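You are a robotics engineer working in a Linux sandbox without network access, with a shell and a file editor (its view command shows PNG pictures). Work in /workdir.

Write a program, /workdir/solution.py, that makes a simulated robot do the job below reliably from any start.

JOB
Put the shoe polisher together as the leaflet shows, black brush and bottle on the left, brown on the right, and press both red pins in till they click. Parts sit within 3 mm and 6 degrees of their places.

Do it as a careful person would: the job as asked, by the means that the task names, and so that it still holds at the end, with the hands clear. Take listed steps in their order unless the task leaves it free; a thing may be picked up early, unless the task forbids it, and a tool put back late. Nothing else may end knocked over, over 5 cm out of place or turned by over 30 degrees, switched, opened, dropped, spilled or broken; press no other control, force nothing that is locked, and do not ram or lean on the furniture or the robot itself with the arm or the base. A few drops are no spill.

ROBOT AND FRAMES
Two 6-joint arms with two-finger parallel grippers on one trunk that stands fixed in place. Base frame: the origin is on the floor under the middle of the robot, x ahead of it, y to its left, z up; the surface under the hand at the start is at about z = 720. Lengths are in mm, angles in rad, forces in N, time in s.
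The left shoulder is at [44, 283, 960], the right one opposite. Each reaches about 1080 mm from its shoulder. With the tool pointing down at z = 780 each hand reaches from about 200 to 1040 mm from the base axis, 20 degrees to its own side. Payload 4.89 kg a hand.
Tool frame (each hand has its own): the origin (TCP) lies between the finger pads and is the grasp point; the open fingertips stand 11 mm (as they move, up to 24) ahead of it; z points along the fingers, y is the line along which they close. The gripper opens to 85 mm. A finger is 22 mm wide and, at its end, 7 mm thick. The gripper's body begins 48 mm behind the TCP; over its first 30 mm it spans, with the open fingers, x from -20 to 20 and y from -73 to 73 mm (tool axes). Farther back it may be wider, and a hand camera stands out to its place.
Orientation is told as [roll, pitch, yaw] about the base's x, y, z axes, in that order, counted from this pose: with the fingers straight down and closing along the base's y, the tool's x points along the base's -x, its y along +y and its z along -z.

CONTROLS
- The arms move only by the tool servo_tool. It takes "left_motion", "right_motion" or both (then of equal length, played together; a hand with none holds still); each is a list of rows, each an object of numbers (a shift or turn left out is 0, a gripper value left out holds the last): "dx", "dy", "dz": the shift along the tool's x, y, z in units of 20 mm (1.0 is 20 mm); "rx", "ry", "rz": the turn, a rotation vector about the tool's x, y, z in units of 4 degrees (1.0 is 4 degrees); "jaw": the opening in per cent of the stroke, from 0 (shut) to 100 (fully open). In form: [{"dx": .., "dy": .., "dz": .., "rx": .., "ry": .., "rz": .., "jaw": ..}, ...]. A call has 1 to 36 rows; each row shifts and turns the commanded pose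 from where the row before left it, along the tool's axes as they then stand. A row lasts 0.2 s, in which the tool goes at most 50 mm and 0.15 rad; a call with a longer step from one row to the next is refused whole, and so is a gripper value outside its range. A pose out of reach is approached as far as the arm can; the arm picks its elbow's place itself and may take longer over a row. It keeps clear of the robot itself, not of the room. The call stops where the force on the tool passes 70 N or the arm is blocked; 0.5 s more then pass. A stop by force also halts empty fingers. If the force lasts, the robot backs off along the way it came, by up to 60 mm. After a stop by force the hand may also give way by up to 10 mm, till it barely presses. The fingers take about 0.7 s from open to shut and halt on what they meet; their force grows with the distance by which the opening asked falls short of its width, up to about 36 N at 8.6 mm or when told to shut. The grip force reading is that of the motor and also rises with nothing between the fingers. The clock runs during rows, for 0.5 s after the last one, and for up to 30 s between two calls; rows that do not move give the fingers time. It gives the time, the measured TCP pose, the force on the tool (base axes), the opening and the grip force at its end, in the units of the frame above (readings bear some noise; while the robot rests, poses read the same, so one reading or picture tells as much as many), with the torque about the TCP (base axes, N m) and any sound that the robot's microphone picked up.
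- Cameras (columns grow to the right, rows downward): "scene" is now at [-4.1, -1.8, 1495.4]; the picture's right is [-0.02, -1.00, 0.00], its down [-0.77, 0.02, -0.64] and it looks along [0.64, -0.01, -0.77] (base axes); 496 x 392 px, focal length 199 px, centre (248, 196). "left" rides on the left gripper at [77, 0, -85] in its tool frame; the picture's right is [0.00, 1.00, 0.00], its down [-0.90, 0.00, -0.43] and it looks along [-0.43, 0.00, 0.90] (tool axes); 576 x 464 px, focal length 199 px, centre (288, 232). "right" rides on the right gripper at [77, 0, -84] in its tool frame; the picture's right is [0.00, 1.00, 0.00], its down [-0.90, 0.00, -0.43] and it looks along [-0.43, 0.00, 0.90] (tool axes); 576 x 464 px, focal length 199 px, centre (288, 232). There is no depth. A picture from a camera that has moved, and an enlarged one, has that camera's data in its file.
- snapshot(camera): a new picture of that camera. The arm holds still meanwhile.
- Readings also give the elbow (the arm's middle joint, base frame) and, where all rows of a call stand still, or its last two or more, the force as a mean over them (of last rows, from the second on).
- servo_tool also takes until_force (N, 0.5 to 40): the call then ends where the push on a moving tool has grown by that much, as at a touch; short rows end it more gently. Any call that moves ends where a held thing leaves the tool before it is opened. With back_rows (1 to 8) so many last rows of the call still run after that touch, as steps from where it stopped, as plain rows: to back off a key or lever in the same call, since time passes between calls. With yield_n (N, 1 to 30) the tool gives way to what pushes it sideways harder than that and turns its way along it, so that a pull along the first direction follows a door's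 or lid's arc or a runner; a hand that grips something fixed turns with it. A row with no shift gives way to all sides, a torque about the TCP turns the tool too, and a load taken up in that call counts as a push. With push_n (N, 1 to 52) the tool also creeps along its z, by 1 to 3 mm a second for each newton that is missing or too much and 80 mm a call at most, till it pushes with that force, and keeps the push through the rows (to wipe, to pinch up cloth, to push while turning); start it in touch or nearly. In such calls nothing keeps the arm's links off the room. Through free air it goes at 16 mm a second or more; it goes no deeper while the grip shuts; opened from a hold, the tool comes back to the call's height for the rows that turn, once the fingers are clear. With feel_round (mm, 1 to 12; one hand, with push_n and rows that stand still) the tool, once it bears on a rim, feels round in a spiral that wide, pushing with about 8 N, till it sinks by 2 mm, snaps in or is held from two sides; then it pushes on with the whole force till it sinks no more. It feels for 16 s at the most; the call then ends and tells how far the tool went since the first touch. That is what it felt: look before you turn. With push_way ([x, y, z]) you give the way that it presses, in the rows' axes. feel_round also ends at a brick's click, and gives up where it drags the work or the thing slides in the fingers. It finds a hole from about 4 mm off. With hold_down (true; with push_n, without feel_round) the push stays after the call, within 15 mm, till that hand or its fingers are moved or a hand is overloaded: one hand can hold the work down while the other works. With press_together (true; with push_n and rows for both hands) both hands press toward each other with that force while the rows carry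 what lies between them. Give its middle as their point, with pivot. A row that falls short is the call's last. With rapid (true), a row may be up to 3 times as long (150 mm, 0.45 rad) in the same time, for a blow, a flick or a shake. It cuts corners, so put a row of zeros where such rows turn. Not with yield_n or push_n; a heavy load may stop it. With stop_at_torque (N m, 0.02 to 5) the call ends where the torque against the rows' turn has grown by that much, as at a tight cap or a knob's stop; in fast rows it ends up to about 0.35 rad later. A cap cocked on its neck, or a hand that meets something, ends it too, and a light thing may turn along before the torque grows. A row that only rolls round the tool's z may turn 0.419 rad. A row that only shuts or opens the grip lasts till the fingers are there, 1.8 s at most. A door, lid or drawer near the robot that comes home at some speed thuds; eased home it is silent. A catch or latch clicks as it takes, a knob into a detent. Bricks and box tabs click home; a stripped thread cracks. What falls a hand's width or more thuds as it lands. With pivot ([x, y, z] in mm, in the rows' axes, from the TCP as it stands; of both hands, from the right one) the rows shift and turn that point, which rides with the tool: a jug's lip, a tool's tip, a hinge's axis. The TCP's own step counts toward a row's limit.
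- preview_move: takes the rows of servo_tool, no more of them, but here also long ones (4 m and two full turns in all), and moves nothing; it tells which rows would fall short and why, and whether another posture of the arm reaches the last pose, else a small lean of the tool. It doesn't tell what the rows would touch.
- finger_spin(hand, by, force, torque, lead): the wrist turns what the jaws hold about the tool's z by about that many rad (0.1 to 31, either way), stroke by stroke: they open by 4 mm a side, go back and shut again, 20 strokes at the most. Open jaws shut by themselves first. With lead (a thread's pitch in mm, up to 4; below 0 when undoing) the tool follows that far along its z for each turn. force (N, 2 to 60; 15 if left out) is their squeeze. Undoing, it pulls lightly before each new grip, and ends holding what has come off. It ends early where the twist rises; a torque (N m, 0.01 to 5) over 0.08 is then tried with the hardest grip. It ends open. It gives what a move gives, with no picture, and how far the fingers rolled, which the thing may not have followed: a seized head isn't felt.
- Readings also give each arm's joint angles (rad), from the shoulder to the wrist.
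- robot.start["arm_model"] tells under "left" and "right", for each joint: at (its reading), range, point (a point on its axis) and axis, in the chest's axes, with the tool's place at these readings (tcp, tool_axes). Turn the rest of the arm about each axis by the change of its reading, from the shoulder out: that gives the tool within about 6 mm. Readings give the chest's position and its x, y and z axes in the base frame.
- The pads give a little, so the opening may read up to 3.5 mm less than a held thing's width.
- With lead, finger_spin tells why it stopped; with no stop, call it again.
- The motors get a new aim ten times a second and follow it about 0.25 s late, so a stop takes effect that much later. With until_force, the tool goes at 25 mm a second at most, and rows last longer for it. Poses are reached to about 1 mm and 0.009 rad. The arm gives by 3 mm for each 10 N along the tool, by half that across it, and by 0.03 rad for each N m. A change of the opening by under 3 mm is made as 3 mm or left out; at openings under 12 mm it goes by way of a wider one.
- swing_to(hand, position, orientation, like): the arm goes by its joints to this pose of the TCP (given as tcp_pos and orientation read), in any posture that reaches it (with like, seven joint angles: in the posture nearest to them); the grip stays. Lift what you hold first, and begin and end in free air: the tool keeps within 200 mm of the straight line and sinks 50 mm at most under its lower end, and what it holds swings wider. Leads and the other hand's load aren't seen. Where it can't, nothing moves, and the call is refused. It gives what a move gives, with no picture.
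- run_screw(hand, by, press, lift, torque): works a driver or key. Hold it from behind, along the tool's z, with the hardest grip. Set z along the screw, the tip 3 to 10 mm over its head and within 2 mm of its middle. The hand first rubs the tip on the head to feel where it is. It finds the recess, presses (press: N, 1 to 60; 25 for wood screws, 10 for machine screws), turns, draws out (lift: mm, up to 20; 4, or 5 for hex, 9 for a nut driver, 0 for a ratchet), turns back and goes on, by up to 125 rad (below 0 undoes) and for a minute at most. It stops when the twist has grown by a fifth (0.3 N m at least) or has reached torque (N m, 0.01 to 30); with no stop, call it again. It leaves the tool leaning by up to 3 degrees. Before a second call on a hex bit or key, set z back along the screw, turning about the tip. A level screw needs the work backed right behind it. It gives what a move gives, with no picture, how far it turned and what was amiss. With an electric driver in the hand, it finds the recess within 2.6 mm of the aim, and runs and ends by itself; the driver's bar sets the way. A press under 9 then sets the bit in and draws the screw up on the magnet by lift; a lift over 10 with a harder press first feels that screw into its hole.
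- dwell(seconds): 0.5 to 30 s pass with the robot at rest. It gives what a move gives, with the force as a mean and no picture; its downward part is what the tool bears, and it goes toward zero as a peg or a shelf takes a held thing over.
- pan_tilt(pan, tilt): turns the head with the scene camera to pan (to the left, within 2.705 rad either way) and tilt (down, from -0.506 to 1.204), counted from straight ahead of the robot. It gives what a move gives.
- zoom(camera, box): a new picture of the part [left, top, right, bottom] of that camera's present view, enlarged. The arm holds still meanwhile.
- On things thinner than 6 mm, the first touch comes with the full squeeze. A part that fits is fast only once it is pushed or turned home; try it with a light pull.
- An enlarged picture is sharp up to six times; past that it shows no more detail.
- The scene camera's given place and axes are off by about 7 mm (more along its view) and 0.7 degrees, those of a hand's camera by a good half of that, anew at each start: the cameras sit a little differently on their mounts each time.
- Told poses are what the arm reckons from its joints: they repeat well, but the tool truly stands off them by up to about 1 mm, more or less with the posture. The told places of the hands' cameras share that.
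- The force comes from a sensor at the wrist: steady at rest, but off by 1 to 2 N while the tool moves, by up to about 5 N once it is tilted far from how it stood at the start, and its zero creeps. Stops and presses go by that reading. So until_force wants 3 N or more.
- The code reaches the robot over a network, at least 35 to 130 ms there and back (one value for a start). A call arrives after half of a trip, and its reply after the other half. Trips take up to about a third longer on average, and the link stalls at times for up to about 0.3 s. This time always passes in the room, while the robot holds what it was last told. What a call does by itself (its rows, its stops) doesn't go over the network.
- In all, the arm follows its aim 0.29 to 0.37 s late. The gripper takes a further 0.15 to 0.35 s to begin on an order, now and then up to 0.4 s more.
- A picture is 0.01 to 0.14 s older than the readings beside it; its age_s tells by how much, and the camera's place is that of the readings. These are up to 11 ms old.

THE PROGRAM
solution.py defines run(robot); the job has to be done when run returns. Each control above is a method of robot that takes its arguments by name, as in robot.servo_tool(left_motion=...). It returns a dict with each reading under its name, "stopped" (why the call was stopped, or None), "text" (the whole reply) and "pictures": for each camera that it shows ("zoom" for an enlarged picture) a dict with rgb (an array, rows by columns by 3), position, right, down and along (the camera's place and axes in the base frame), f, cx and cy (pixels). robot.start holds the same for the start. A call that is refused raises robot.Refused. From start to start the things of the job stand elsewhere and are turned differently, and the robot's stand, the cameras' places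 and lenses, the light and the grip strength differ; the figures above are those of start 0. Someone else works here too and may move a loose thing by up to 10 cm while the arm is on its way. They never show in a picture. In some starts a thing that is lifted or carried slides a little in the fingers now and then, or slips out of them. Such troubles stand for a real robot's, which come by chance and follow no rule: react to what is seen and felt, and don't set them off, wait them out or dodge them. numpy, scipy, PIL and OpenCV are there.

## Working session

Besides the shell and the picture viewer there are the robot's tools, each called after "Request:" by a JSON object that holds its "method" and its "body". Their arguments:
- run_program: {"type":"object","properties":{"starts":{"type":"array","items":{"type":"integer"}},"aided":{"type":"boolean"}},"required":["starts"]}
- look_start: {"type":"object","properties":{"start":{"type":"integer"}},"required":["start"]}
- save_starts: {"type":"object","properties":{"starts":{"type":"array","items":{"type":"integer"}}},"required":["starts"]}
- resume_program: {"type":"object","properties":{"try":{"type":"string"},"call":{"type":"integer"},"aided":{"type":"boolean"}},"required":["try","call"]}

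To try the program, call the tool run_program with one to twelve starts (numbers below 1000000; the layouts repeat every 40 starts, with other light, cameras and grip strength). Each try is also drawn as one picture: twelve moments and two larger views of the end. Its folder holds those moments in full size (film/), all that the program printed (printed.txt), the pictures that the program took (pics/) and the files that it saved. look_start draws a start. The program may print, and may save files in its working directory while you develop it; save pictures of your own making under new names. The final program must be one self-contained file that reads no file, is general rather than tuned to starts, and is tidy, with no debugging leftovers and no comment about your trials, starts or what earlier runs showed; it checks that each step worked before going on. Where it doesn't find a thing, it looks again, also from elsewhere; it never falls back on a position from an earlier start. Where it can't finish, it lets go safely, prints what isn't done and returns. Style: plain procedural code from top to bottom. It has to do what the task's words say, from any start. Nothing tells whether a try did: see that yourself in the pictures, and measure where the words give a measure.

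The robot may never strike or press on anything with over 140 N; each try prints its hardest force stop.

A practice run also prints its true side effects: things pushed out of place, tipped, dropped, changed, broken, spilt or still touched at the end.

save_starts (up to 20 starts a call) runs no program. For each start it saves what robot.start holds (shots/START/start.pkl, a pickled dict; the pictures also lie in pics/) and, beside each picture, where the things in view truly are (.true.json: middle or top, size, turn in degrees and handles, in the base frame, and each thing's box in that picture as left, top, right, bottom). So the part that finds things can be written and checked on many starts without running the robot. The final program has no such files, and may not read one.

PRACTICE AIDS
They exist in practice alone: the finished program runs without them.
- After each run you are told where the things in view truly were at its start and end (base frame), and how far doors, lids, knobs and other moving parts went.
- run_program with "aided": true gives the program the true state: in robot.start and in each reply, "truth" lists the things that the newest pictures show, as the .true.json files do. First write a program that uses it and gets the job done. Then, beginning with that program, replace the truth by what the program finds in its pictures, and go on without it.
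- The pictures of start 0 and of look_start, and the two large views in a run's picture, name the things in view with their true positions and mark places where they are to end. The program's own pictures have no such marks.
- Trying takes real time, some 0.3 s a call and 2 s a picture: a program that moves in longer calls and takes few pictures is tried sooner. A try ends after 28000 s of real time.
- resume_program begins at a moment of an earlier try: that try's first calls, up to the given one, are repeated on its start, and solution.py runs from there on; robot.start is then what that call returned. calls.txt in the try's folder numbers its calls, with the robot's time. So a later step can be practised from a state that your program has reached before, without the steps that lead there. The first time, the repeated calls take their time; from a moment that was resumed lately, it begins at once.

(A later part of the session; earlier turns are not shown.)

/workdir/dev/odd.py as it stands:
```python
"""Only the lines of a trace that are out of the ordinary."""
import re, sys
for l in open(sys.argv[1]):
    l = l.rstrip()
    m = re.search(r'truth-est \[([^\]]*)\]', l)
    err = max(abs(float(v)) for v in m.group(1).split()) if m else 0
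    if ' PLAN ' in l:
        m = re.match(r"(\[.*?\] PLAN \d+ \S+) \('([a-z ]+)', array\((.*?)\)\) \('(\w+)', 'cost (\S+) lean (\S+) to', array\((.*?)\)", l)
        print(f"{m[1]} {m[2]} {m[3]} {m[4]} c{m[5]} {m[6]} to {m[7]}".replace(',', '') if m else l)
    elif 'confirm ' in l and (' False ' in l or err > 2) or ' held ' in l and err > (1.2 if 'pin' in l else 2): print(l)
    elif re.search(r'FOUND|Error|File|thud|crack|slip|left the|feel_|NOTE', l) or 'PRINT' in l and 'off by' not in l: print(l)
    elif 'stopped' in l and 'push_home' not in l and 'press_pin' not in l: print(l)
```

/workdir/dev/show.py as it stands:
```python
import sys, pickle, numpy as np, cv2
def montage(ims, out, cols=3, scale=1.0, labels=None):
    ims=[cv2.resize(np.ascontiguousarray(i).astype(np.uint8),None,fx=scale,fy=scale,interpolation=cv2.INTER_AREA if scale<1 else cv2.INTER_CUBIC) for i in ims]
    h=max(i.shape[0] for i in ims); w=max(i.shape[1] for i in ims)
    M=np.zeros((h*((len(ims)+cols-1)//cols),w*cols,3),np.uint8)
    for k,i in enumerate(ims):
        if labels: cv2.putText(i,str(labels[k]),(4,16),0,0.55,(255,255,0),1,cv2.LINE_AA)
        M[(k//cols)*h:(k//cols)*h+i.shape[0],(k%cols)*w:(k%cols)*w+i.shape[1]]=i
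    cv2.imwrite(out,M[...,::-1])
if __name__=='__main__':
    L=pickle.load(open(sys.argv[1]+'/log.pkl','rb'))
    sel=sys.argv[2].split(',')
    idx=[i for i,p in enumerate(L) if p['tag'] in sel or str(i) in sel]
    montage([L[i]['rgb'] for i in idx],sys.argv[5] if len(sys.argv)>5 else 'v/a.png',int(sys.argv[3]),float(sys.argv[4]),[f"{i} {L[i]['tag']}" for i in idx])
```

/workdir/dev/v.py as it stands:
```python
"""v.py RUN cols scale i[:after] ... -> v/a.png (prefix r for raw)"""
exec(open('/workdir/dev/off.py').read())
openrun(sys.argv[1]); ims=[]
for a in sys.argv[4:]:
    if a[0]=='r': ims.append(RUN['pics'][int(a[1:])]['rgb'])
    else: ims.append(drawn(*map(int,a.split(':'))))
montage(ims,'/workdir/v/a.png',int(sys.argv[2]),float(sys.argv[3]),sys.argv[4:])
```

```bash
cd /workdir && cat dev/tr.sh; ls runs | tail -12; dev/tr.sh 024_start47 all 425 480 230
```

```text
#!/bin/bash
# tr.sh RUN [width] | tr.sh RUN all FROM TO [width] | tr.sh RUN odd [width]
f=$(ls -d /workdir/runs/$1*/ | head -1)trace.txt
short() { sed 's/  */ /g; s/array//g; s/\[ /[/g; s/truth-est/T-E/; s/<transfer//; s/<fit_part//; s/stopped in row/row/; s/ (left hand)//; s/ (right hand)//; s/: F.s line.*//; s/-0\. /0 /g; s/ 0\. / 0 /g'; }
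if [ "$2" = all ]; then awk -v a=$3 -v b=$4 '{n=substr($0,2,4)+0; if(n>=a&&n<=b) print}' $f | short | cut -c1-${5:-230}
elif [ "$2" = odd ]; then python3 /workdir/dev/odd.py $f | short | cut -c1-${3:-170}
else grep -E 'PLAN|PRINT|confirm |held |FOUND|stopped|Error|File|sound|slip|left the' $f | short | cut -c1-${2:-190}; fi
023_start43
023_start45
023_start47
023_start50
024_start40
024_start42
024_start43
024_start45
024_start47
024_start52
024_start55
024_start56
[425 866.1] look 163 scene head_views<keep_watch<assemble
[425 866.1] watch 15 gu86 bl75 br75 pi69 gu85
[425 866.1] PLAN 15 0.6s ('pin', ([-123.2, -391.8, 6.4])) ('right', 'cost 2.5 lean 47/45 to', ([0. , -166.5, 89.8]), 'grip', ([-8.5, 0 , 22.3]), 30, 26, '')
[426 872.1] r travel<side_view<approach 17 rows jaw30 p [-16.7 -389.4 96.3] miss [0.3 0.3 0.7] F [-1.1, -0.7, -0.1] gap 30.0 
[427 872.1] look 164 right close_look<side_view<approach
[428 873.9] r travel<approach 5 rows jaw30 p [-81.8 -422.5 65.3] miss [0.4 -0.3 0.2] F [-0.6, -1.1, -0.1] gap 30.0 
[429 873.9] look 165 right close_look<approach
[429 873.9] confirm pin [164, 165] True mark 0.83 [-123.1 -392. 7. ] moved [0.1 -0.2 0.6] axis [81. -58. -1.] (T-E [0.2 0.2 -0.1] tilt 90)
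[430 875.4] r take<carry_out 1 rows jaw30 p [-95.4 -412.1 52.9] miss [-0.5 0.1 0.5] F [-1.1, -1.0, 0.6] gap 30.0 
[431 877.2] r take<carry_out 5 rows until=6 p [-110.2 -400.7 34.2] miss [0.5 0.2 0.6] F [-1.6, -1.1, 0.1] gap 30.0 
[432 878.9] r take<carry_out 4 rows until=6 p [-115.2 -397.7 28.7] miss [0.2 -0.1 0.7] F [-1.4, -0.8, -0.3] gap 30.0 
[433 881.0] r set_jaw<take 4 rows jaw0 p [-115.2 -397.4 28.8] miss [0.2 0.2 0.7] F [-1.2, -1.3, 0.5] gap 13.5 
[434 883.1] r take<carry_out 7 rows until=20 p [-115.1 -397.3 59.2] miss [0.2 0.3 1. ] F [-1.4, -0.9, -0.5] gap 13.5 
[435 888.5] r travel<line_up<bring_home 23 rows p [-10.2 -185.7 124.6] miss [0.8 -0.2 -0.5] F [1.1, 2.2, -0.9] gap 13.5 
[436 894.4] l travel<go_to_see<peek 26 rows jaw85 p [-178. -64.1 220.6] miss [-1.2 -0.2 -0.6] F [-1.6, -0.2, -2.9] gap 85.1 
[437 894.4] look 166 left close_look<peek<measure_held
[438 894.4] look 167 right close_look<measure_held<line_up
[438 894.4] held pin change [-0.9 0.3 -1.3] [-2.3 -1.7 1.8] (T-E [0. 0.4 -0.1] tilt 1)
[439 900.9] l travel<park<use 26 rows p [-348.4 720.1 370.1] miss [2.2 -0.1 -0.3] F [0.1, -0.2, -0.5] gap 85.1 
[440 902.4] r line_up<bring_home 4 rows p [-10.4 -185.1 116.1] miss [0.4 0 -0.1] F [1.3, 2.3, -0.7] gap 13.5 
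[441 904.9] r push_home<bring_home 9 rows until=6 p [-10.8 -184.9 99.4] miss [0. 0.2 4.2] F [1.0, 2.3, -2.1] gap 13.5 row 9
[442 911.1] l travel<go_to_see<peek 27 rows jaw85 p [-141.7 -86.8 249.9] miss [-2.8 -0.9 -1.6] F [-1.0, 0.1, -1.5] gap 85.1 
[443 912.2] l travel<go_to_see<peek 2 rows p [-138.7 -86.5 251.1] miss [0.2 -0.6 -0.4] F [-0.6, -0.5, -2.1] gap 85.1 
[444 912.2] look 168 left close_look<peek<measure_held
[445 912.2] look 169 right close_look<measure_held<bring_home
[445 912.2] held pin change [-0.9 1.1 -0.2] [0.5 0.6 -1.3] (T-E [0.6 -0.4 -0.5] tilt 2)
[446 918.9] l travel<park<use 27 rows p [-347.6 720.6 372. ] miss [3. 0.4 1.6] F [-0.1, 0.0, -0.3] gap 85.1 
[447 920.0] l travel<park<use 2 rows p [-349.7 720.6 371. ] miss [0.9 0.4 0.6] F [-0.2, -0.3, -0.4] gap 85.1 
[448 921.8] r set_jaw<let_go 3 rows jaw21 p [-10.8 -185.2 100.2] miss [0. -0.1 0.8] F [1.1, 2.6, -0.7] gap 21.4 
[449 923.1] r let_go<carry_out 3 rows p [-18.4 -197. 115.2] miss [-0.1 -0.4 1. ] F [1.6, 2.0, -0.8] gap 21.4 
[450 924.4] r let_go<carry_out 3 rows p [-31.2 -216.8 140.3] miss [0.2 -0.1 0.3] F [0.9, 2.0, -0.5] gap 21.4 
[451 927.1] r travel<press_pin<secure 10 rows jaw0 p [-0.2 -170.7 158.2] miss [-0.2 -0.2 0.8] F [-0.4, 0.6, -0.3] gap 0.0 
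[452 928.0] r press_pin<secure<carry_out 1 rows p [0.6 -170.9 130.3] miss [0.6 -0.4 -0.1] F [-0.3, 1.1, 0.1] gap 0.0 
[453 932.2] r press_pin<secure<carry_out 22 rows until=35 p [5. -173.8 124.7] miss [5. -3.3 26.3] F [-0.5, -0.4, 4.2] gap 0.0 row 18
[454 933.5] r press_pin<secure<carry_out 3 rows jaw40 p [-0.8 -169.8 156.3] miss [-0.8 0.7 -1.1] F [-0.1, 0.6, -0.6] gap 39.9 
[454 933.5] NOTE press_pin False ['pin'] secure<carry_out<assemble
[455 933.5] look 170 right close_look<seen_at_rest<secure
[456 937.8] r travel<go_to_see<peek 16 rows jaw85 p [-115. -167.5 155.9] miss [-0.3 -0.1 -0.4] F [0.8, 1.9, 0.2] gap 85.1 
[457 937.8] look 171 right close_look<peek<seen_at_rest
[457 937.8] confirm pin [170, 171] True mark 0.81 [-3.3 -163.6 93.9] moved [-3.3 2.9 1.8] axis [-10. 10. 99.] (T-E [0.3 -0.4 1. ] tilt 10)
[458 941.9] r travel<press_pin<secure 16 rows jaw0 p [-0.5 -169.8 156.3] miss [-0.5 0.7 -1.1] F [-0.1, 0.9, 0.1] gap 0.0 
[459 942.9] r press_pin<secure<carry_out 1 rows p [-0.7 -170.5 130.6] miss [-0.7 0 0.2] F [0.2, 0.3, 0.0] gap 0.0 
[460 947.0] r press_pin<secure<carry_out 22 rows until=34.5 p [3.3 -173. 124.6] miss [3.3 -2.5 26.2] F [-1.0, 0.0, 4.0] gap 0.0 row 18
[461 948.3] r press_pin<secure<carry_out 3 rows jaw40 p [-0.3 -170.3 156.1] miss [-0.3 0.2 -1.3] F [-0.2, 0.4, -0.8] gap 39.9 
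[461 948.3] NOTE press_pin False ['pin'] secure<carry_out<assemble
[462 948.3] look 172 right close_look<seen_at_rest<secure
[463 952.5] r travel<go_to_see<peek 16 rows jaw85 p [-115.1 -167.6 156.2] miss [-0.4 -0.2 0 ] F [1.2, 2.2, -0.7] gap 85.1 
[464 952.5] look 173 right close_look<peek<seen_at_rest
[464 952.5] confirm pin [172, 173] True mark 0.83 [-3.3 -163.6 93.9] moved [-3.3 2.9 1.9] axis [-10. 10. 99.] (T-E [0.3 -0.4 1. ] tilt 10)
[465 956.7] r travel<press_pin<secure 16 rows jaw0 p [-0.1 -170.8 157.1] miss [-0.1 -0.3 -0.3] F [-0.7, 0.6, -0.2] gap 0.0 
[466 957.6] r press_pin<secure<carry_out 1 rows p [0 -170.6 129.9] miss [0 -0.1 -0.5] F [0.2, 0.8, 0.1] gap 0.0 
[467 962.0] r press_pin<secure<carry_out 22 rows until=37.0 p [4.4 -173.4 124.6] miss [4.4 -2.9 26.2] F [-0.9, 0.5, 3.0] gap 0.0 row 19
[468 963.3] r press_pin<secure<carry_out 3 rows jaw40 p [-0.7 -170.6 155.7] miss [-0.7 -0.1 -1.7] F [0.2, 0.9, -0.3] gap 39.9 
[468 963.3] NOTE press_pin False ['pin'] secure<carry_out<assemble
[469 963.3] look 174 right close_look<seen_at_rest<secure
[470 967.5] r travel<go_to_see<peek 16 rows jaw85 p [-115.7 -167.6 156.5] miss [-1. -0.2 0.3] F [1.2, 1.7, 0.5] gap 85.1 
[471 967.5] look 175 right close_look<peek<seen_at_rest
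[471 967.5] confirm pin [174, 175] False mark 0.08 [0. -166.5 92. ] moved [0. 0 0.] axis [0. 0 100.] (T-E [-110. -11.5 -75. ] tilt 90)
[472 973.6] r travel<go_to_see<peek 25 rows jaw85 p [74. -122.4 185.8] miss [-0.1 0.3 -0.5] F [-1.4, -0.6, 0.2] gap 85.1 
[473 973.6] look 176 right close_look<peek<seen_at_rest
[473 973.6] confirm pin [174, 175, 176] False mark 0.07 [0. -166.5 92. ] moved [0. 0 0.] axis [0. 0 100.] (T-E [-110. -11.5 -75. ] tilt 90)
[473 973.6] NOTE forget None ['pin'] secure<carry_out<assemble
[473 973.6] NOTE secure False ['pin'] carry_out<assemble<_run_code
[474 979.4] r travel<park<head_views 24 rows p [-349.7 -480.5 369.9] miss [-0.6 0.9 -0.6] F [-0.1, 1.0, -0.5] gap 85.1 
[475 979.4] look 177 scene head_views<keep_watch<assemble
[476 979.4] look 178 scene head_views<keep_watch<assemble
[477 979.4] look 179 scene head_views<keep_watch<assemble
[477 979.4] watch 16 gu85 bl74 br73 gu85
[477 979.4] NOTE search 0
[478 983.4] r travel<go_to_see<look_round 14 rows jaw85 p [-79.5 -305.4 121.1] miss [-0.3 0.1 -0.5] F [0.7, 2.5, -0.4] gap 85.1 
[479 983.4] look 180 right look_round<search<assemble
[480 986.7] r travel<go_to_see<look_round 12 rows jaw85 p [80.5 -305.3 121. ] miss [-0.3 -0.7 -0.6] F [-1.0, 0.5, -0.7] gap 85.1 
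```

```bash
cd /workdir && export OMP_NUM_THREADS=1; dev/tr.sh 024_start47 all 380 424 200 | grep -v "look \|travel" ; echo ......; dev/tr.sh 024_start47 all 481 1140 200 | grep -E "held pin|press_pin<secure<carry_out 2[0-9]|confirm pin.*True|push_home|bring_home [0-9] rows|PLAN" | cut -c1-190 | head -120
```

```text
[388 789.1] FOUND 0.6s missing {}
[388 789.1] pin [-128.1 330.3 7.3] [-44. 90. -4.] (T-E [-0.3 -0.3 -0.7] tilt 90)
[391 789.1] watch 14 gu84 bl74 br74 pi69 gu82 pi74
[391 789.1] PLAN 14 1.1s ('pin', ([-128.1, 330.3, 7.3])) ('left', 'cost 2.7 lean 47/45 to', ([0. , 166.5, 89.8]), 'grip', ([7. , 0 , 21.5]), 22, 21, '')
[395 798.4] confirm pin [153, 154] True mark 0.78 [-126.9 329.6 7.2] moved [1.2 -0.7 -0.1] axis [-43. 90. 1.] (T-E [-1.4 0.5 0 ] tilt 90)
[396 800.1] l take<carry_out 1 rows jaw22 p [-141.2 360.8 52.2] miss [0.3 0.5 0.2] F [-1.5, -1.1, -2.9] gap 22.1 
[397 802.0] l take<carry_out 5 rows until=6 p [-134. 344. 32.7] miss [-0.6 0.8 0 ] F [-0.9, -1.2, -3.1] gap 22.1 
[398 803.5] l take<carry_out 4 rows until=6 p [-131.4 339. 27.8] miss [-0.4 0.8 0.9] F [-0.9, -0.5, -3.0] gap 22.1 
[399 805.4] l set_jaw<take 4 rows jaw0 p [-131.6 338.8 26.6] miss [-0.6 0.4 -0.7] F [-0.8, -1.0, -2.7] gap 13.9 
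[400 807.3] l take<carry_out 6 rows until=20 p [-131.4 338.8 57.1] miss [-0.3 0.4 0 ] F [-0.9, -1.4, -4.1] gap 13.9 
[404 818.3] held pin change [1.6 0.9 -0.4] [-0.5 0.5 0 ] (T-E [0.7 -0.8 0.3] tilt 0)
[406 825.6] l line_up<bring_home 4 rows p [10.5 183.6 116.4] miss [-0.3 0.1 -0.7] F [-0.3, -0.9, -0.5] gap 13.9 
[407 828.2] l push_home<bring_home 9 rows until=6 p [10.5 183.6 96.3] miss [-0.3 0.1 0.4] F [0.5, 0.1, 2.2] gap 13.9 
[410 833.6] held pin change [0. -0.2 0.1] [0.3 -0.6 0 ] (T-E [0.1 -0.5 0.2] tilt 1)
[412 841.0] l set_jaw<let_go 3 rows jaw21 p [10.5 183.6 96.2] miss [-0.3 0.1 0.3] F [0.1, 0.3, 0.1] gap 21.4 
[413 842.3] l let_go<carry_out 3 rows p [17.9 196.1 109.9] miss [0.2 0.4 -0.3] F [0.1, -0.4, -1.1] gap 21.4 
[414 843.6] l let_go<carry_out 3 rows p [29.7 217.7 135. ] miss [-0.2 0.7 -0.1] F [0.2, -0.3, -1.1] gap 21.4 
[416 850.3] l press_pin<secure<carry_out 1 rows p [-0.1 170.9 130.6] miss [-0.1 0.4 0.2] F [-0.2, 1.1, 0.2] gap 0.0 
[417 855.4] l press_pin<secure<carry_out 22 rows until=35 p [1.6 170.9 110.7] miss [1.6 0.4 12.3] F [-3.4, 3.5, 25.4] gap 0.0 heard: snap
[418 856.9] l press_pin<secure<carry_out 4 rows jaw40 p [0.1 171. 156.2] miss [0.1 0.5 -1.2] F [-0.4, 0.8, -0.6] gap 39.9 
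[421 861.0] confirm pin [159, 160] True mark 0.82 [0.5 166.4 79.3] moved [0.5 -0.1 -0.5] axis [2. 0 100.] (T-E [-0.3 -0.4 0.7] tilt 1)
......
[490 997.6] PLAN 17 1.7s ('brown bottle', ([-121.8, -212.2, 37.8])) ('right', 'cost -0.1 lean 0/0 to', ([-155., -390., 37.]), 'grip', ([0. , 0 , 19.7]), 49.5, 45.5, '')
[501 1019.7] r line_up<bring_home 4 rows p [-154.3 -389.8 64.1] miss [0.7 0.2 -0.4] F [-0.5, 0.4, -0.3] gap 33.7 
[502 1021.1] r push_home<bring_home 4 rows until=5 p [-154.5 -390. 57.2] miss [0.4 0 3.7] F [-0.9, 0.7, 0.8] gap 33.7 row 4
[512 1034.0] PLAN 18 5.0s ('pin', ([-100.9, -181. , 7.3])) ('right', 'cost 0.6 lean 1/0 to', ([-170., -210., 11.]), 'grip', ([0. , 0 , 21.8]), 22, 26, '')
[516 1045.4] confirm pin [196, 197] True mark 0.74 [-100.7 -181.4 5.7] moved [0.2 -0.3 -1.6] axis [95. -31. -2.] (T-E [0.2 0.2 1.1] tilt 90)
[523 1059.7] r line_up<bring_home 4 rows p [-170.3 -210. 41.3] miss [-0.3 0 0.2] F [-0.7, 0.3, 0.2] gap 13.5 
[524 1061.2] r push_home<bring_home 4 rows until=5 p [-170.2 -210.1 30.3] miss [-0.2 -0.1 0.2] F [-0.4, 0.4, -0.1] gap 13.5 
[530 1070.6] confirm pin [198, 199] True mark 0.83 [-171.4 -206.8 6.6] moved [-1.1 3.4 -1.5] axis [2. 100. -2.] (T-E [-0.4 0.8 0.2] tilt 90)
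[534 1074.3] PLAN 19 1.1s ('pin', ([-171.4, -206.8, 6.6])) ('right', 'cost 2.4 lean 46/45 to', ([0. , -166.5, 89.8]), 'grip', ([-8.5, 0 , 21.5]), 30, 21, '')
[538 1083.0] confirm pin [203, 204] True mark 0.79 [-171.1 -207.2 6.3] moved [0.3 -0.5 -0.3] axis [1. 100. -1.] (T-E [-0.8 1.2 0.5] tilt 90)
[547 1102.7] held pin change [0.6 1. -0.3] [0.1 0.1 -1.1] (T-E [0. 0.8 0.5] tilt 1)
[549 1110.7] r line_up<bring_home 4 rows p [-9.8 -186.5 117.7] miss [-0.2 -0.9 0 ] F [1.1, 1.4, -0.4] gap 13.5 
[550 1113.2] r push_home<bring_home 9 rows until=6 p [-9.8 -186.1 102.2] miss [-0.1 -0.1 5.5] F [1.2, 2.9, 0.6] gap 13.5 row 9
[551 1114.1] r push_home<bring_home 1 rows p [-9.8 -185.9 102.3] miss [-0.4 -0.7 0.1] F [1.0, 0.2, 2.0] gap 13.5 
[552 1115.5] r push_home<bring_home 3 rows until=6 p [-9.8 -186. 102.2] miss [-0.4 -0.6 6. ] F [1.6, 1.9, 0.4] gap 13.5 row 3
[553 1116.4] r push_home<bring_home 1 rows p [-9.6 -185.9 102.4] miss [-0.6 -1. 0.2] F [-1.9, -0.7, 1.9] gap 13.5 
[554 1117.8] r push_home<bring_home 3 rows until=9.0 p [-9.7 -186. 102. ] miss [-0.6 -0.7 5.8] F [1.7, 2.1, 0.8] gap 13.5 row 3
[555 1118.7] r push_home<bring_home 1 rows p [-9.2 -185.3 102.3] miss [-0.6 -0.5 0.3] F [-1.2, -1.7, 2.5] gap 13.5 
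[556 1120.0] r push_home<bring_home 3 rows until=12 p [-9.1 -185.5 101.9] miss [-0.4 -0.7 5.9] F [-1.3, 0.3, 12.8] gap 13.5 
[557 1120.9] r push_home<bring_home 1 rows p [-9.1 -185.5 101.9] miss [-0.1 -0.7 5.9] F [-1.4, 0.1, 12.8] gap 13.5 
[560 1127.1] held pin change [0.3 0.5 0.3] [-0.7 1.4 0.3] (T-E [-0.2 0.1 0.3] tilt 1)
[567 1147.1] r press_pin<secure<carry_out 22 rows until=35 p [2.8 -169.7 124.5] miss [2.8 0.8 26.1] F [-4.3, 0.4, 3.5] gap 0.0 row 18
[571 1152.6] confirm pin [209, 210] True mark 0.55 [3.8 -167.2 94.4] moved [3.8 -0.7 2.5] axis [30. -6. 95.] (T-E [5.3 -0.4 -1.9] tilt 24)
[575 1156.5] PLAN 20 0.5s ('pin', ([3.8, -167.2, 94.4])) ('right', 'cost 1.1 lean 18/0 to', ([0. , -166.5, 89.8]), 'grip', ([0. , 0 , 21.8]), 22, 26, '')
[579 1163.4] confirm pin [214, 215] True mark 0.82 [9.3 -166.9 90.7] moved [5.6 0.3 -3.7] axis [40. -4. 92.] (T-E [0.7 -0.6 1.4] tilt 24)
[588 1181.7] held pin change [0.7 1.5 -1.5] [-0.3 -0.5 -0.8] (T-E [0.8 0 0.3] tilt 0)
[590 1189.7] r line_up<bring_home 4 rows p [0.3 -173.4 126.2] miss [0.6 -0.3 -0.1] F [-0.7, 0.4, 0.2] gap 13.9 
[591 1191.7] r push_home<bring_home 9 rows until=6 p [-0.6 -173.1 112.8] miss [-0.3 0 7.5] F [-0.4, 0.6, 0.1] gap 13.9 row 7
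[593 1198.5] r push_home<bring_home 3 rows until=6 p [-1.7 -173.7 109.8] miss [0.3 0 4.8] F [0.1, 0.3, 1.2] gap 13.5 row 3
[597 1206.5] held pin change [-1.9 -0.4 3.5] [-0.3 9.7 0.3] (T-E [0.5 -0.3 3.9] tilt 2)
[605 1226.3] r press_pin<secure<carry_out 22 rows until=35 p [3.9 -171.9 123.9] miss [3.9 -1.4 25.5] F [-2.1, 0.4, 4.6] gap 0.0 row 19
[609 1231.9] confirm pin [220, 221] True mark 0.77 [2.3 -167.4 91. ] moved [2.3 -0.9 -0.3] axis [5. -4. 100.] (T-E [-0.8 0 1. ] tilt 5)
[612 1241.2] r press_pin<secure<carry_out 22 rows until=34.5 p [0.7 -171. 123.6] miss [0.7 -0.5 25.2] F [-2.2, 0.3, 3.8] gap 0.0 row 19
[616 1246.8] confirm pin [222, 223] True mark 0.82 [2.3 -168.4 90.5] moved [2.3 -1.9 -0.5] axis [7. -5. 100.] (T-E [-0.7 -0.1 0.5] tilt 6)
[619 1256.2] r press_pin<secure<carry_out 22 rows until=37.0 p [1.5 -171. 123.7] miss [1.5 -0.5 25.3] F [-1.5, 0.3, 3.2] gap 0.0 row 19
[623 1261.7] confirm pin [224, 225] True mark 0.83 [2.2 -168.3 90.5] moved [2.2 -1.8 -0.6] axis [7. -6. 100.] (T-E [-0.6 -0.4 0.5] tilt 6)
[626 1271.2] r press_pin<secure<carry_out 22 rows until=39.5 p [1.4 -171.3 123.3] miss [1.4 -0.8 24.9] F [-2.9, 0.9, 4.6] gap 0.0 row 20
[631 1277.3] PLAN 21 0.3s ('pin', ([0. , -166.5, 90.7])) ('right', 'cost 0.7 lean 0/0 to', ([0. , -166.5, 89.8]), 'grip', ([0. , 0 , 21.8]), 30, 26, '')
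[635 1283.6] confirm pin [229, 230] True mark 0.86 [2.3 -168.4 89.5] moved [2.3 -1.9 -1.2] axis [7. -3. 100.] (T-E [-0.6 0.1 1.4] tilt 6)
[641 1294.0] r travel<line_up<bring_home 5 rows p [-1.4 -173.8 135.8] miss [0.6 0 0.2] F [-0.2, 0.2, -0.3] gap 13.5 
[645 1301.1] held pin change [0.8 1.3 -1.3] [0.8 -3.5 -0.6] (T-E [0.6 0.5 0.7] tilt 3)
[648 1310.2] r line_up<bring_home 4 rows p [0.3 -172.1 126.6] miss [0.2 0.2 -0.1] F [-0.7, 0.1, 0.2] gap 13.5 
[649 1312.8] r push_home<bring_home 9 rows until=6 p [0.1 -172. 110.4] miss [0. 0.3 4.7] F [-0.7, 0.4, 0.6] gap 13.5 row 9
[650 1313.7] r push_home<bring_home 1 rows p [0.1 -172. 110.4] miss [0.2 0.2 0 ] F [-0.7, 0.3, -0.4] gap 13.5 
[651 1315.0] r push_home<bring_home 3 rows until=6 p [0.1 -172. 110.4] miss [0.2 0.2 6. ] F [-0.6, 0.2, 0.2] gap 13.5 row 3
[652 1315.9] r push_home<bring_home 1 rows p [0.1 -172.1 110.4] miss [0.4 0.1 0 ] F [-0.4, 0.5, 0.0] gap 13.5 
[653 1317.3] r push_home<bring_home 3 rows until=9.0 p [0.2 -172.1 110.4] miss [0.5 0.1 6. ] F [-0.3, 0.0, 0.2] gap 13.5 row 3
[654 1318.2] r push_home<bring_home 1 rows p [0.2 -172.1 110.4] miss [0.5 0.1 0 ] F [-0.3, 0.0, 0.2] gap 13.5 
[655 1319.7] r push_home<bring_home 3 rows until=12 p [0.2 -172.1 110.3] miss [0.5 0.1 5.9] F [0.0, 0.0, 1.3] gap 13.5 row 3
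[656 1320.6] r push_home<bring_home 1 rows p [0.2 -172.1 110.3] miss [0.5 0.1 0 ] F [-0.3, 0.0, 0.9] gap 13.5 
[660 1328.5] held pin change [-0.7 -0.2 2.6] [-0.1 1.4 0.2] (T-E [-0.4 0.1 3.1] tilt 1)
[667 1347.4] r press_pin<secure<carry_out 22 rows until=35 p [3.6 -171.7 123.8] miss [3.6 -1.2 25.4] F [-1.8, 0.0, 4.6] gap 0.0 row 19
[671 1352.9] confirm pin [235, 236] True mark 0.82 [1.5 -167.9 91. ] moved [1.5 -1.4 -0.2] axis [4. -4. 100.] (T-E [-0.1 0.4 1. ] tilt 4)
[674 1362.2] r press_pin<secure<carry_out 22 rows until=34.5 p [1.1 -171.1 123.5] miss [1.1 -0.6 25.1] F [-0.7, 0.7, 4.4] gap 0.0 row 19
[678 1367.7] confirm pin [237, 238] True mark 0.83 [1.9 -168.1 90.7] moved [1.9 -1.6 -0.2] axis [5. -5. 100.] (T-E [-0.4 -0.4 0.3] tilt 5)
[681 1377.0] r press_pin<secure<carry_out 22 rows until=37.0 p [1.5 -170.8 123.5] miss [1.5 -0.3 25.1] F [-1.0, 0.6, 3.6] gap 0.0 row 19
[685 1382.5] confirm pin [239, 240] True mark 0.84 [2.3 -168.2 90.8] moved [2.3 -1.7 -0.1] axis [6. -6. 100.] (T-E [-0.6 -0.4 0.2] tilt 6)
[688 1392.2] r press_pin<secure<carry_out 22 rows until=39.5 p [1.2 -171.1 123.4] miss [1.2 -0.6 25. ] F [-1.7, 0.8, 4.0] gap 0.0 row 21
[693 1397.7] PLAN 22 0.3s ('pin', ([0. , -166.5, 90.8])) ('right', 'cost 0.7 lean 0/0 to', ([0. , -166.5, 89.8]), 'grip', ([0. , 0 , 21.8]), 30, 26, '')
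[697 1403.9] confirm pin [244, 245] True mark 0.89 [2.3 -168.2 89.7] moved [2.3 -1.7 -1.1] axis [6. -5. 100.] (T-E [0.3 -0.2 1.2] tilt 6)
[703 1413.7] r travel<line_up<bring_home 3 rows p [0.4 -166.8 137.7] miss [0.4 0.1 -0.1] F [0.3, 0.1, -0.2] gap 13.9 
[707 1421.4] held pin change [0.5 1.3 -1.1] [0.5 -2.9 0.1] (T-E [0.7 0.4 0.1] tilt 2)
[710 1431.1] r line_up<bring_home 4 rows p [1.6 -165.6 128.4] miss [0.2 -0.3 -0.2] F [-0.8, 0.1, -0.1] gap 13.9 
[711 1433.7] r push_home<bring_home 9 rows until=6 p [1.5 -165.2 113. ] miss [0 0.1 5.4] F [-0.4, 0.5, 1.2] gap 13.9 row 9
[712 1434.6] r push_home<bring_home 1 rows p [1.5 -165.2 113.1] miss [0.1 0 0.1] F [0.1, 0.2, 1.3] gap 13.9 
[713 1435.8] r push_home<bring_home 3 rows until=6 p [1.5 -165.2 113. ] miss [0.1 0 6. ] F [-0.3, 0.5, 1.7] gap 13.9 row 3
[714 1436.7] r push_home<bring_home 1 rows p [1.5 -165.2 113.1] miss [0.2 -0.1 0.1] F [-0.3, 0.3, 1.0] gap 13.9 
[715 1438.2] r push_home<bring_home 3 rows until=9.0 p [1.5 -165.2 112.9] miss [0.2 -0.1 5.9] F [-0.4, -0.2, 1.5] gap 13.9 row 3
[716 1439.1] r push_home<bring_home 1 rows p [1.5 -165.2 113.1] miss [0.3 -0.1 0.2] F [-0.6, -0.2, 1.0] gap 13.9 
[717 1440.4] r push_home<bring_home 3 rows until=12 p [1.6 -165.2 112.5] miss [0.4 -0.1 5.6] F [-3.4, -0.6, 12.1] gap 13.9 
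[718 1441.3] r push_home<bring_home 1 rows p [1.4 -165.2 112.4] miss [1. 0.1 5.5] F [-0.7, -0.4, 12.3] gap 13.9 
[722 1449.2] held pin change [-0.5 0 3.2] [0. 1.5 0.1] (T-E [0 0.2 3.9] tilt 1)
[730 1468.8] r press_pin<secure<carry_out 22 rows until=35 p [1.6 -171.1 123.7] miss [1.6 -0.6 25.3] F [-0.2, 0.5, 3.3] gap 0.0 row 18
[734 1474.3] confirm pin [250, 251] True mark 0.81 [1.4 -167.7 90.9] moved [1.4 -1.2 -0.1] axis [3. -4. 100.] (T-E [-0.1 0.2 1.1] tilt 3)
[737 1483.5] r press_pin<secure<carry_out 22 rows until=34.5 p [1.2 -171.4 123.7] miss [1.2 -0.9 25.3] F [-0.4, 0.2, 2.5] gap 0.0 row 18
[741 1489.0] confirm pin [252, 253] True mark 0.82 [1.7 -168. 90.7] moved [1.7 -1.5 -0.4] axis [5. -4. 100.] (T-E [-0.2 -0.4 0.3] tilt 5)
[744 1498.3] r press_pin<secure<carry_out 22 rows until=37.0 p [0.8 -171. 123.5] miss [0.8 -0.5 25.1] F [-0.2, 0.1, 3.1] gap 0.0 row 19
[748 1503.8] confirm pin [254, 255] True mark 0.82 [2.3 -168. 90.7] moved [2.3 -1.5 -0.1] axis [6. -5. 100.] (T-E [-0.7 -0.5 0.2] tilt 5)
[751 1513.4] r press_pin<secure<carry_out 22 rows until=39.5 p [1.2 -171.1 123.6] miss [1.2 -0.6 25.2] F [-1.8, 0.5, 3.1] gap 0.0 row 20
[756 1518.8] PLAN 23 0.3s ('pin', ([0. , -166.5, 91. ])) ('right', 'cost 0.7 lean 0/0 to', ([0. , -166.5, 89.8]), 'grip', ([0. , 0 , 21.8]), 30, 26, '')
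[760 1525.0] confirm pin [259, 260] True mark 0.85 [2.5 -167.9 89.5] moved [2.5 -1.4 -1.5] axis [6. -3. 100.] (T-E [0.2 -0.4 1.5] tilt 6)
[766 1535.6] r travel<line_up<bring_home 5 rows p [-1.8 -173.8 135.3] miss [0.2 -0.1 0.1] F [-0.3, 0.3, -1.0] gap 13.9 
[769 1541.6] held pin change [0.6 0.6 -1.5] [-1.4 -1.5 -0.4] (T-E [-0.1 -0.1 0.5] tilt 2)
[771 1549.6] r line_up<bring_home 4 rows p [-1.4 -172.9 126. ] miss [0. -0.2 0.2] F [-0.1, 0.1, -0.2] gap 13.9 
[772 1552.1] r push_home<bring_home 9 rows until=6 p [-1.5 -172.6 110.1] miss [-0.1 0.1 5.3] F [-0.6, 0.7, 1.3] gap 13.9 row 9
[773 1553.0] r push_home<bring_home 1 rows p [-1.5 -172.6 110.3] miss [0.1 -0.1 0.2] F [-0.4, 0.4, 1.3] gap 13.9 
[774 1554.3] r push_home<bring_home 3 rows until=6 p [-1.5 -172.6 110.2] miss [0.1 -0.1 6.1] F [0.0, 0.2, 1.3] gap 13.9 row 3
[775 1555.2] r push_home<bring_home 1 rows p [-1.5 -172.6 110.4] miss [0.1 -0.1 0.2] F [-0.4, 0.5, 1.1] gap 13.9 
[776 1556.6] r push_home<bring_home 3 rows until=9.0 p [-1.5 -172.6 110.1] miss [0.1 -0.1 5.9] F [-0.2, 0.2, 1.4] gap 13.9 row 3
[777 1557.5] r push_home<bring_home 1 rows p [-1.5 -172.6 110.2] miss [0.1 -0.2 0.1] F [-0.1, 0.3, 1.0] gap 13.9 
[778 1559.2] r push_home<bring_home 3 rows until=12 p [-1.4 -172.6 110. ] miss [0.2 -0.2 5.9] F [0.0, 0.6, 1.1] gap 13.9 row 3
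[779 1560.1] r push_home<bring_home 1 rows p [-1.4 -172.6 110.2] miss [0.2 -0.3 0.2] F [-0.1, 0.7, 0.8] gap 13.9 
[783 1568.0] held pin change [-1. 0.4 3.1] [0.1 4.9 -0.2] (T-E [0.3 0.3 3.7] tilt 2)
[791 1587.6] r press_pin<secure<carry_out 22 rows until=35 p [4.1 -171.6 124. ] miss [4.1 -1.1 25.6] F [-0.1, 0.7, 2.9] gap 0.0 row 19
[795 1593.1] confirm pin [265, 266] True mark 0.82 [-2.9 -167.1 94. ] moved [-2.9 -0.6 2.6] axis [-11. -4. 99.] (T-E [-0.2 -0.3 0.9] tilt 7)
[798 1602.4] r press_pin<secure<carry_out 22 rows until=34.5 p [3.4 -171.5 124.1] miss [3.4 -1. 25.7] F [0.4, 0.3, 2.4] gap 0.0 row 18
[802 1607.8] confirm pin [267, 268] True mark 0.80 [-2.8 -169.5 94. ] moved [-2.8 -3. 2.5] axis [-13. -12. 98.] (T-E [-0.4 0.3 0.9] tilt 10)
[805 1617.3] r press_pin<secure<carry_out 22 rows until=37.0 p [3.5 -169.9 123.9] miss [3.5 0.6 25.5] F [-1.2, 1.7, 2.5] gap 0.0 row 19
[809 1622.8] confirm pin [269, 270] True mark 0.82 [0.2 -168.4 91. ] moved [0.2 -1.9 -0.3] axis [-1. -7. 100.] (T-E [-0.3 -0.4 0.9] tilt 5)
[812 1632.6] r press_pin<secure<carry_out 22 rows until=39.5 p [3.1 -171.5 124.1] miss [3.1 -1. 25.7] F [-0.6, 0.8, 4.0] gap 0.0 row 21
[817 1638.0] PLAN 24 0.2s ('pin', ([0. , -166.5, 91.5])) ('right', 'cost 0.7 lean 0/0 to', ([0. , -166.5, 89.8]), 'grip', ([0. , 0 , 21.8]), 30, 26, '')
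[821 1644.2] confirm pin [274, 275] True mark 0.84 [2.6 -168.1 90.3] moved [2.6 -1.6 -1.2] axis [7. -2. 100.] (T-E [0.1 -0.1 1.7] tilt 6)
[827 1654.2] r travel<line_up<bring_home 3 rows p [0.6 -166.9 137.8] miss [0.6 0.2 0.1] F [-0.4, 0.2, -0.2] gap 13.5 
[831 1661.8] held pin change [1.5 1.9 -1. ] [0.8 -4.6 0.2] (T-E [0.3 1.1 1.1] tilt 3)
[833 1670.2] r travel<line_up<bring_home 3 rows p [2.7 -164.1 137. ] miss [0.5 -0.2 0.5] F [-1.0, -0.2, -0.4] gap 13.5 
[836 1676.8] held pin change [0.2 -0.3 0.1] [-1. -1.1 -0.1] (T-E [0.4 0.7 0.8] tilt 2)
[838 1685.4] r line_up<bring_home 4 rows p [1.4 -164. 128.7] miss [-0.1 -0.7 0.1] F [-0.4, 0.2, -0.5] gap 13.5 
[839 1687.5] r push_home<bring_home 9 rows until=6 p [1.4 -163.5 115.1] miss [-0.2 0 7.5] F [-1.0, 0.6, 0.4] gap 13.5 row 8
[841 1696.5] r push_home<bring_home 3 rows until=6 p [0.1 -166.3 107.9] miss [0.2 0.3 0.5] F [1.0, 0.5, 1.7] gap 13.5 
[844 1703.3] held pin change [-0.3 0.3 -1.3] [-1. 32.2 0.2] (T-E [1.5 7. -2.2] tilt 4)
[848 1716.1] r travel<line_up<bring_home 2 rows p [2.5 -177.2 139.5] miss [1. -2.6 5.6] F [2.3, -4.4, 10.8] gap 13.5 
[851 1722.5] held pin change [-3.4 -0.1 -1.6] [1.3 -7.7 -0.4] (T-E [0.7 5.8 3.1] tilt 62)
[853 1730.9] r travel<line_up<bring_home 4 rows p [2.3 -173.8 136.4] miss [0.6 1. 4.3] F [0.2, 2.6, 9.3] gap 13.5 
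[854 1732.0] r travel<line_up<bring_home 2 rows p [2.2 -174. 136.4] miss [0.5 0.8 4.3] F [0.0, 2.4, 9.1] gap 13.5 
[857 1738.4] held pin change [0.6 0 0.5] [1.2 27.9 -0.7] (T-E [0.5 12. 3.6] tilt 68)
[859 1747.2] r travel<line_up<bring_home 6 rows p [2. -181.5 126.8] miss [-0.1 -0.1 -0.3] F [0.2, 0.8, -1.5] gap 13.5 
[862 1753.6] held pin change [1.2 -0.2 2. ] [-0.2 0.2 0.1] (T-E [1. 7.8 10.7] tilt 96)
[864 1761.9] r line_up<bring_home 4 rows p [1.8 -181.8 121.2] miss [-0.2 0.3 0 ] F [-0.1, 0.3, -1.1] gap 13.5 
[865 1763.0] r push_home<bring_home 9 rows until=6 p [2.1 -182. 121. ] miss [0.1 0.1 20.8] F [0.5, 0.9, 0.0] gap 13.5 row 2
[867 1781.6] r push_home<bring_home 10 rows until=6 p [2. -185. 120.2] miss [0.9 -0.7 20.1] F [0.3, 1.6, 0.5] gap 13.5 row 3
```

```bash
cd /workdir && export OMP_NUM_THREADS=1; timeout 200 python3 dev/v.py 024_start47 3 0.8 168 169 170 171 172 173
```

```text
(no output)
```

View /workdir/v/a.png

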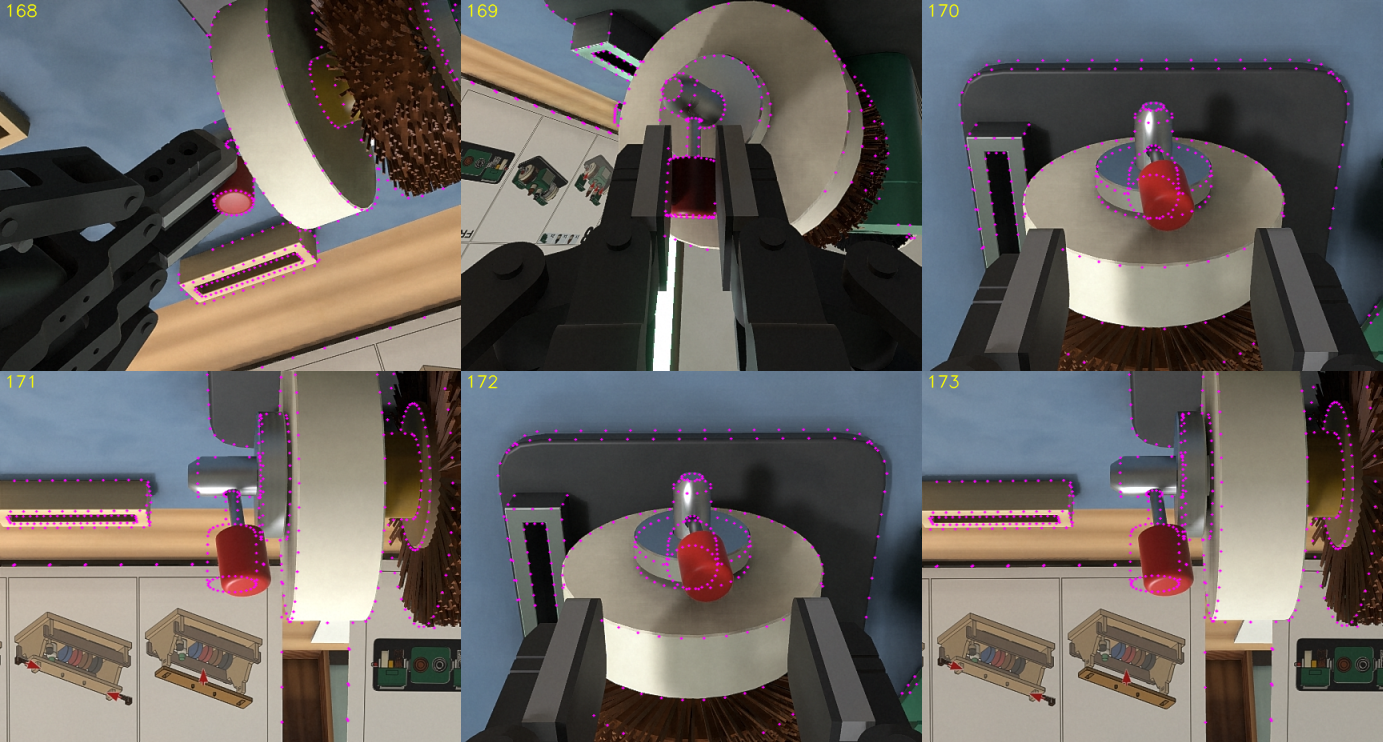

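```bash
cd /workdir && export OMP_NUM_THREADS=1; cat dev/off.py | head -70; dev/tr.sh 024_start47 all 355 389 210 | grep -v "look \|travel"; dev/tr.sh 024_start47 all 1085 1135 200 | grep -v "look \|travel" | tail -22
```

```text
"""Offline helpers: exec the sources and draw overlays."""
import glob, pickle, sys, time
sys.path.insert(0,'/workdir/dev')
from show import montage
for f in sorted(glob.glob('/workdir/src/*.py')): exec(compile(open(f).read(),f,'exec'))
np.set_printoptions(suppress=True,precision=2,linewidth=160)
STARTS=[1,3,4,6,7,8,12,14,15,16,18,19]
def load(s): return pickle.load(open(f'/workdir/runs/009_start{s}/log.pkl','rb'))
def true_machine(L):
    F=np.array([t['centre'] for t in L[0]['truth'] if 'spacer' in t['name']]+[t['centre'] for p in L for t in p['truth'] if 'spacer' in t['name']])
    return vec(np.median(F[:,0])+15,(F[:,1].max()+F[:,1].min())/2,729)
def overlay(view,items,crop=None):
    im=np.ascontiguousarray(view['rgb'].astype(np.uint8)); allp=[]
    for form,pose,*rest in items:
        e=visible_edges(form,pose,view,rest[0] if rest else [])
        if not len(e): continue
        px=project(view,apply(inv(viewpoint(view))@pose,e[:,0])); allp.append(px)
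    k=1
    if crop and allp:
        a=np.vstack(allp); c=(a.max(0)+a.min(0))/2; h=(a.max(0)-a.min(0)).max()*0.65+6; k=crop/2/h
        im=cv2.warpAffine(im,np.array([[k,0,crop/2-k*c[0]],[0,k,crop/2-k*c[1]]]),(crop,crop),flags=cv2.INTER_CUBIC); allp=[(p-c)*k+crop/2 for p in allp]
    elif crop: return np.zeros((crop,crop,3),np.uint8)
    for px in allp:
        for p in px: cv2.circle(im,tuple(np.round(p*8).astype(int).tolist()),9,(255,0,255),-1,cv2.LINE_AA,3)
    return im
NAME={'metal flange':'flange','black brush wheel':'black brush','brown brush wheel':'brown brush','yellow spacer':'spacer','felt buff':'buff','black cream bottle':'black bottle','brown cream bottle':'brown bottle','green splash guard':'guard','red locking pin':'pin'}
def views_of(L,tags):
    V=[]
    for p in L:
        if p['tag'] in tags:
            v=develop(p['hand'],p)
            if p['hand']!='scene': v['screens']=[solids(gripper_shape(p['gap']),inv(state['base'][p['hand']])@frame(p['tcp'],p['R']))]
            V.append(v)
    return V
def openrun(run):
    global RUN
    f=glob.glob(f'/workdir/runs/{run}*/log.pkl')[0]; RUN=pickle.load(open(f,'rb'))
    if RUN['pics'] and 'at' in RUN['pics'][0]:
        raw=np.fromfile(f.replace('log.pkl','pics.bin'),np.uint8)
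        class Lazy(dict):
            def __missing__(p,k):
                if k!='rgb': raise KeyError(k)
                return cv2.imdecode(raw[p['at']:p['at']+p['n']],cv2.IMREAD_COLOR)
        RUN['pics']=[Lazy(p) for p in RUN['pics']]
    return RUN
_develop=develop
def develop(camera,picture,scale=1.0):
    v=_develop(camera,picture,scale); v['rgb']=cv2.resize(np.asarray(picture['rgb']),None,fx=scale,fy=scale,interpolation=cv2.INTER_AREA); return v
def restore(s):
    state.update({k:(dict(v) if isinstance(v,dict) else v) for k,v in s.items() if k!='things'}); state['cradles']=list(s['cradles'])
    state['things']=[dict(t,form=SHAPES.get(t['name'],SHAPES['flange']),tried=list(t['tried'])) for t in s['things']]
def view_at(i):
    p=RUN['pics'][i]; v=develop(p['hand'],p,p.get('scale',1.0)); v['screens']=p['screens']; v['index']=i; return v
def drawn(i,after=None,names=None):
    """Picture i with the things as known at picture `after`."""
    pics=RUN['pics']; after=i+1 if after is None else after
    restore(pics[after]['state'] if after<len(pics) else RUN['end']); v=develop(pics[i]['hand'],pics[i]); v['screens']=pics[i]['screens']
    return overlay(v,[(t['form'],t['pose'],known(t)) for t in state['things'] if not names or t['name'] in names])
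def thing_near(name,p): return min((t for t in state['things'] if t['name']==name),key=lambda t:np.linalg.norm(t['pose'][:3,3]-p))
def is_loose(t): return not t['fitted'] and t['name'] in PARTS
[357 727.5] watch 12 gu85 bl75 br75 pi70 pi63 gu83
[357 727.5] PLAN 12 1.1s ('pin', ([-155.4, 397.4, 6.8])) ('left', 'cost 2.5 lean 47/45 to', ([0. , 166.5, 89.8]), 'grip', ([8.5, 0 , 21.5]), 30, 21, '')
[361 735.1] confirm pin [136, 137] True mark 0.73 [-154.4 397.3 6.9] moved [1.1 -0.1 0.1] axis [-64. 77. 2.] (T-E [-1. 0.4 0.3] tilt 90)
[362 736.8] l take<carry_out 1 rows jaw30 p [-176.7 421.9 54.1] miss [-1. -1. 0.7] F [-1.3, -1.2, -3.4] gap 30.4 
[363 738.6] l take<carry_out 5 rows until=6 p [-164.6 407.9 34.5] miss [-1. -0.5 0.5] F [-1.3, -1.4, -3.5] gap 30.4 
[364 740.1] l take<carry_out 4 rows until=6 p [-160.4 403.3 28.5] miss [-0.4 -0.8 0.3] F [-1.4, -1.1, -3.2] gap 30.4 
[365 742.2] l set_jaw<take 4 rows jaw0 p [-160.5 403.2 28.6] miss [-0.5 -0.7 0.4] F [-1.2, -0.8, -3.4] gap 0.0 
[366 743.4] l take<carry_out 2 rows p [-185. 432.8 68.1] miss [-0.5 -0.5 0.4] F [-1.6, -1.6, -4.1] gap 0.0 
[370 749.3] confirm pin [138, 139] False mark 0.00 [-154.4 397.3 6.9] moved [0. 0 0.] axis [-64. 77. 2.] (T-E [24. -68.6 0.3] tilt 90)
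[373 760.3] confirm pin [138, 139, 140] False mark 0.00 [-154.4 397.3 6.9] moved [0. 0 0.] axis [-64. 77. 2.] (T-E [24. -68.6 0.3] tilt 90)
[373 760.3] NOTE forget None ['pin'] look_again<carry_out
[377 766.5] watch 13 gu84 bl75 br75 pi69 gu84
[377 766.5] NOTE search 0
[388 789.1] FOUND 0.6s missing {}
[388 789.1] pin [-128.1 330.3 7.3] [-44. 90. -4.] (T-E [-0.3 -0.3 -0.7] tilt 90)
[1094 2259.4] confirm pin [360, 361] True mark 0.79 [2.9 -167.8 89.2] moved [2.9 -1.3 -1.6] axis [7. 0 100.] (T-E [-0.2 0.8 1.8] tilt 6)
[1095 2260.8] r take<carry_out 1 rows jaw30 p [7.4 -175.5 143.5] miss [0.7 -0.8 -0.4] F [0.3, 0.2, -1.0] gap 30.0 
[1096 2262.6] r take<carry_out 5 rows until=6 p [5.3 -174.8 116.6] miss [0.4 -0.1 -0.4] F [-0.5, 0.4, -0.5] gap 30.0 
[1097 2264.1] r take<carry_out 4 rows until=6 p [5.3 -174.5 109.3] miss [1. 0.3 0.3] F [-0.2, 0.0, -0.3] gap 30.0 
[1098 2266.2] r set_jaw<take 4 rows jaw0 p [5.1 -174.5 109.4] miss [0.3 0.3 0.4] F [-1.1, 0.1, 0.2] gap 13.5 
[1099 2268.3] r take<carry_out 7 rows until=20 p [5. -174.9 139.5] miss [0.3 -0.1 0.5] F [-0.8, -0.3, -1.0] gap 13.5 
[1104 2277.2] held pin change [1.1 1.7 -1.4] [0.1 -5.5 -0.8] (T-E [0.2 0 0.7] tilt 5)
[1110 2292.2] held pin change [0. 0.3 0.2] [0.4 0.5 -0.1] (T-E [0.8 0.6 0.5] tilt 1)
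[1112 2300.3] r line_up<bring_home 4 rows p [0.8 -170.9 126.7] miss [-0.3 -0.1 -0.5] F [0.1, 0.1, -0.2] gap 13.5 
[1113 2302.4] r push_home<bring_home 9 rows until=6 p [0.8 -170.9 113.6] miss [-0.3 -0.1 7.4] F [0.0, 0.8, -0.2] gap 13.5 row 8
[1114 2309.7] r bring_home<carry_out 2 rows push_=6 feel_=2.5 p [1.1 -172.2 111.1] miss [0 -1.4 -2.5] F [-1.0, 0.7, 1.8] gap 13.5 the right tool went since the first touch: [0.3, -1.3, -0.2] | row 2: 
[1115 2311.0] r push_home<bring_home 3 rows until=6 p [1.2 -171.9 105.4] miss [0.1 0.3 0.3] F [-1.3, -0.4, 2.7] gap 13.5 
[1119 2319.0] held pin change [-2.1 -0.5 3.8] [-0.5 7.8 0.3] (T-E [0.5 -0.1 4.8] tilt 2)
[1122 2329.1] r set_jaw<let_go 3 rows jaw26 p [1. -171.9 104.6] miss [-0.1 0.3 -0.5] F [0.0, -0.2, 0.0] gap 26.4 
[1123 2330.5] r let_go<carry_out 3 rows p [1.9 -171.1 124.5] miss [0.1 -0.3 -0.5] F [-0.2, 0.8, -0.6] gap 26.4 
[1124 2331.8] r let_go<carry_out 3 rows p [3.1 -168.2 159.9] miss [0.3 0.1 0 ] F [-0.8, 0.6, -0.5] gap 26.4 
[1126 2334.4] r press_pin<secure<carry_out 1 rows p [-0.1 -170.1 129.9] miss [-0.1 0.4 -0.5] F [-0.3, 0.5, -0.3] gap 0.0 
[1127 2339.5] r press_pin<secure<carry_out 22 rows until=35 p [1. -169.5 111.1] miss [1. 1. 12.7] F [-4.4, 1.8, 28.1] gap 0.0 heard: snap
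[1128 2341.1] r press_pin<secure<carry_out 4 rows jaw40 p [0.2 -170.8 155.8] miss [0.2 -0.3 -1.6] F [-0.2, 1.0, -0.9] gap 39.9 
[1131 2345.3] confirm pin [368, 369] True mark 0.80 [1.1 -166.2 78.9] moved [1.1 0.3 -0.9] axis [0. 0 100.] (T-E [-0.1 0.2 1.1] tilt 1)
[1135 2349.4] watch 32 gu87 bl76 br79 gu81
[1135 2349.4] PLAN 32 0.0s ('black bottle', ([-183.6, 268.9, 37.5])) ('left', 'cost -0.1 lean 0/0 to', ([0. , 29. , 115.1]), 'grip', ([0. , 0 , 19.7]), 49.5, 45.5, '')
```

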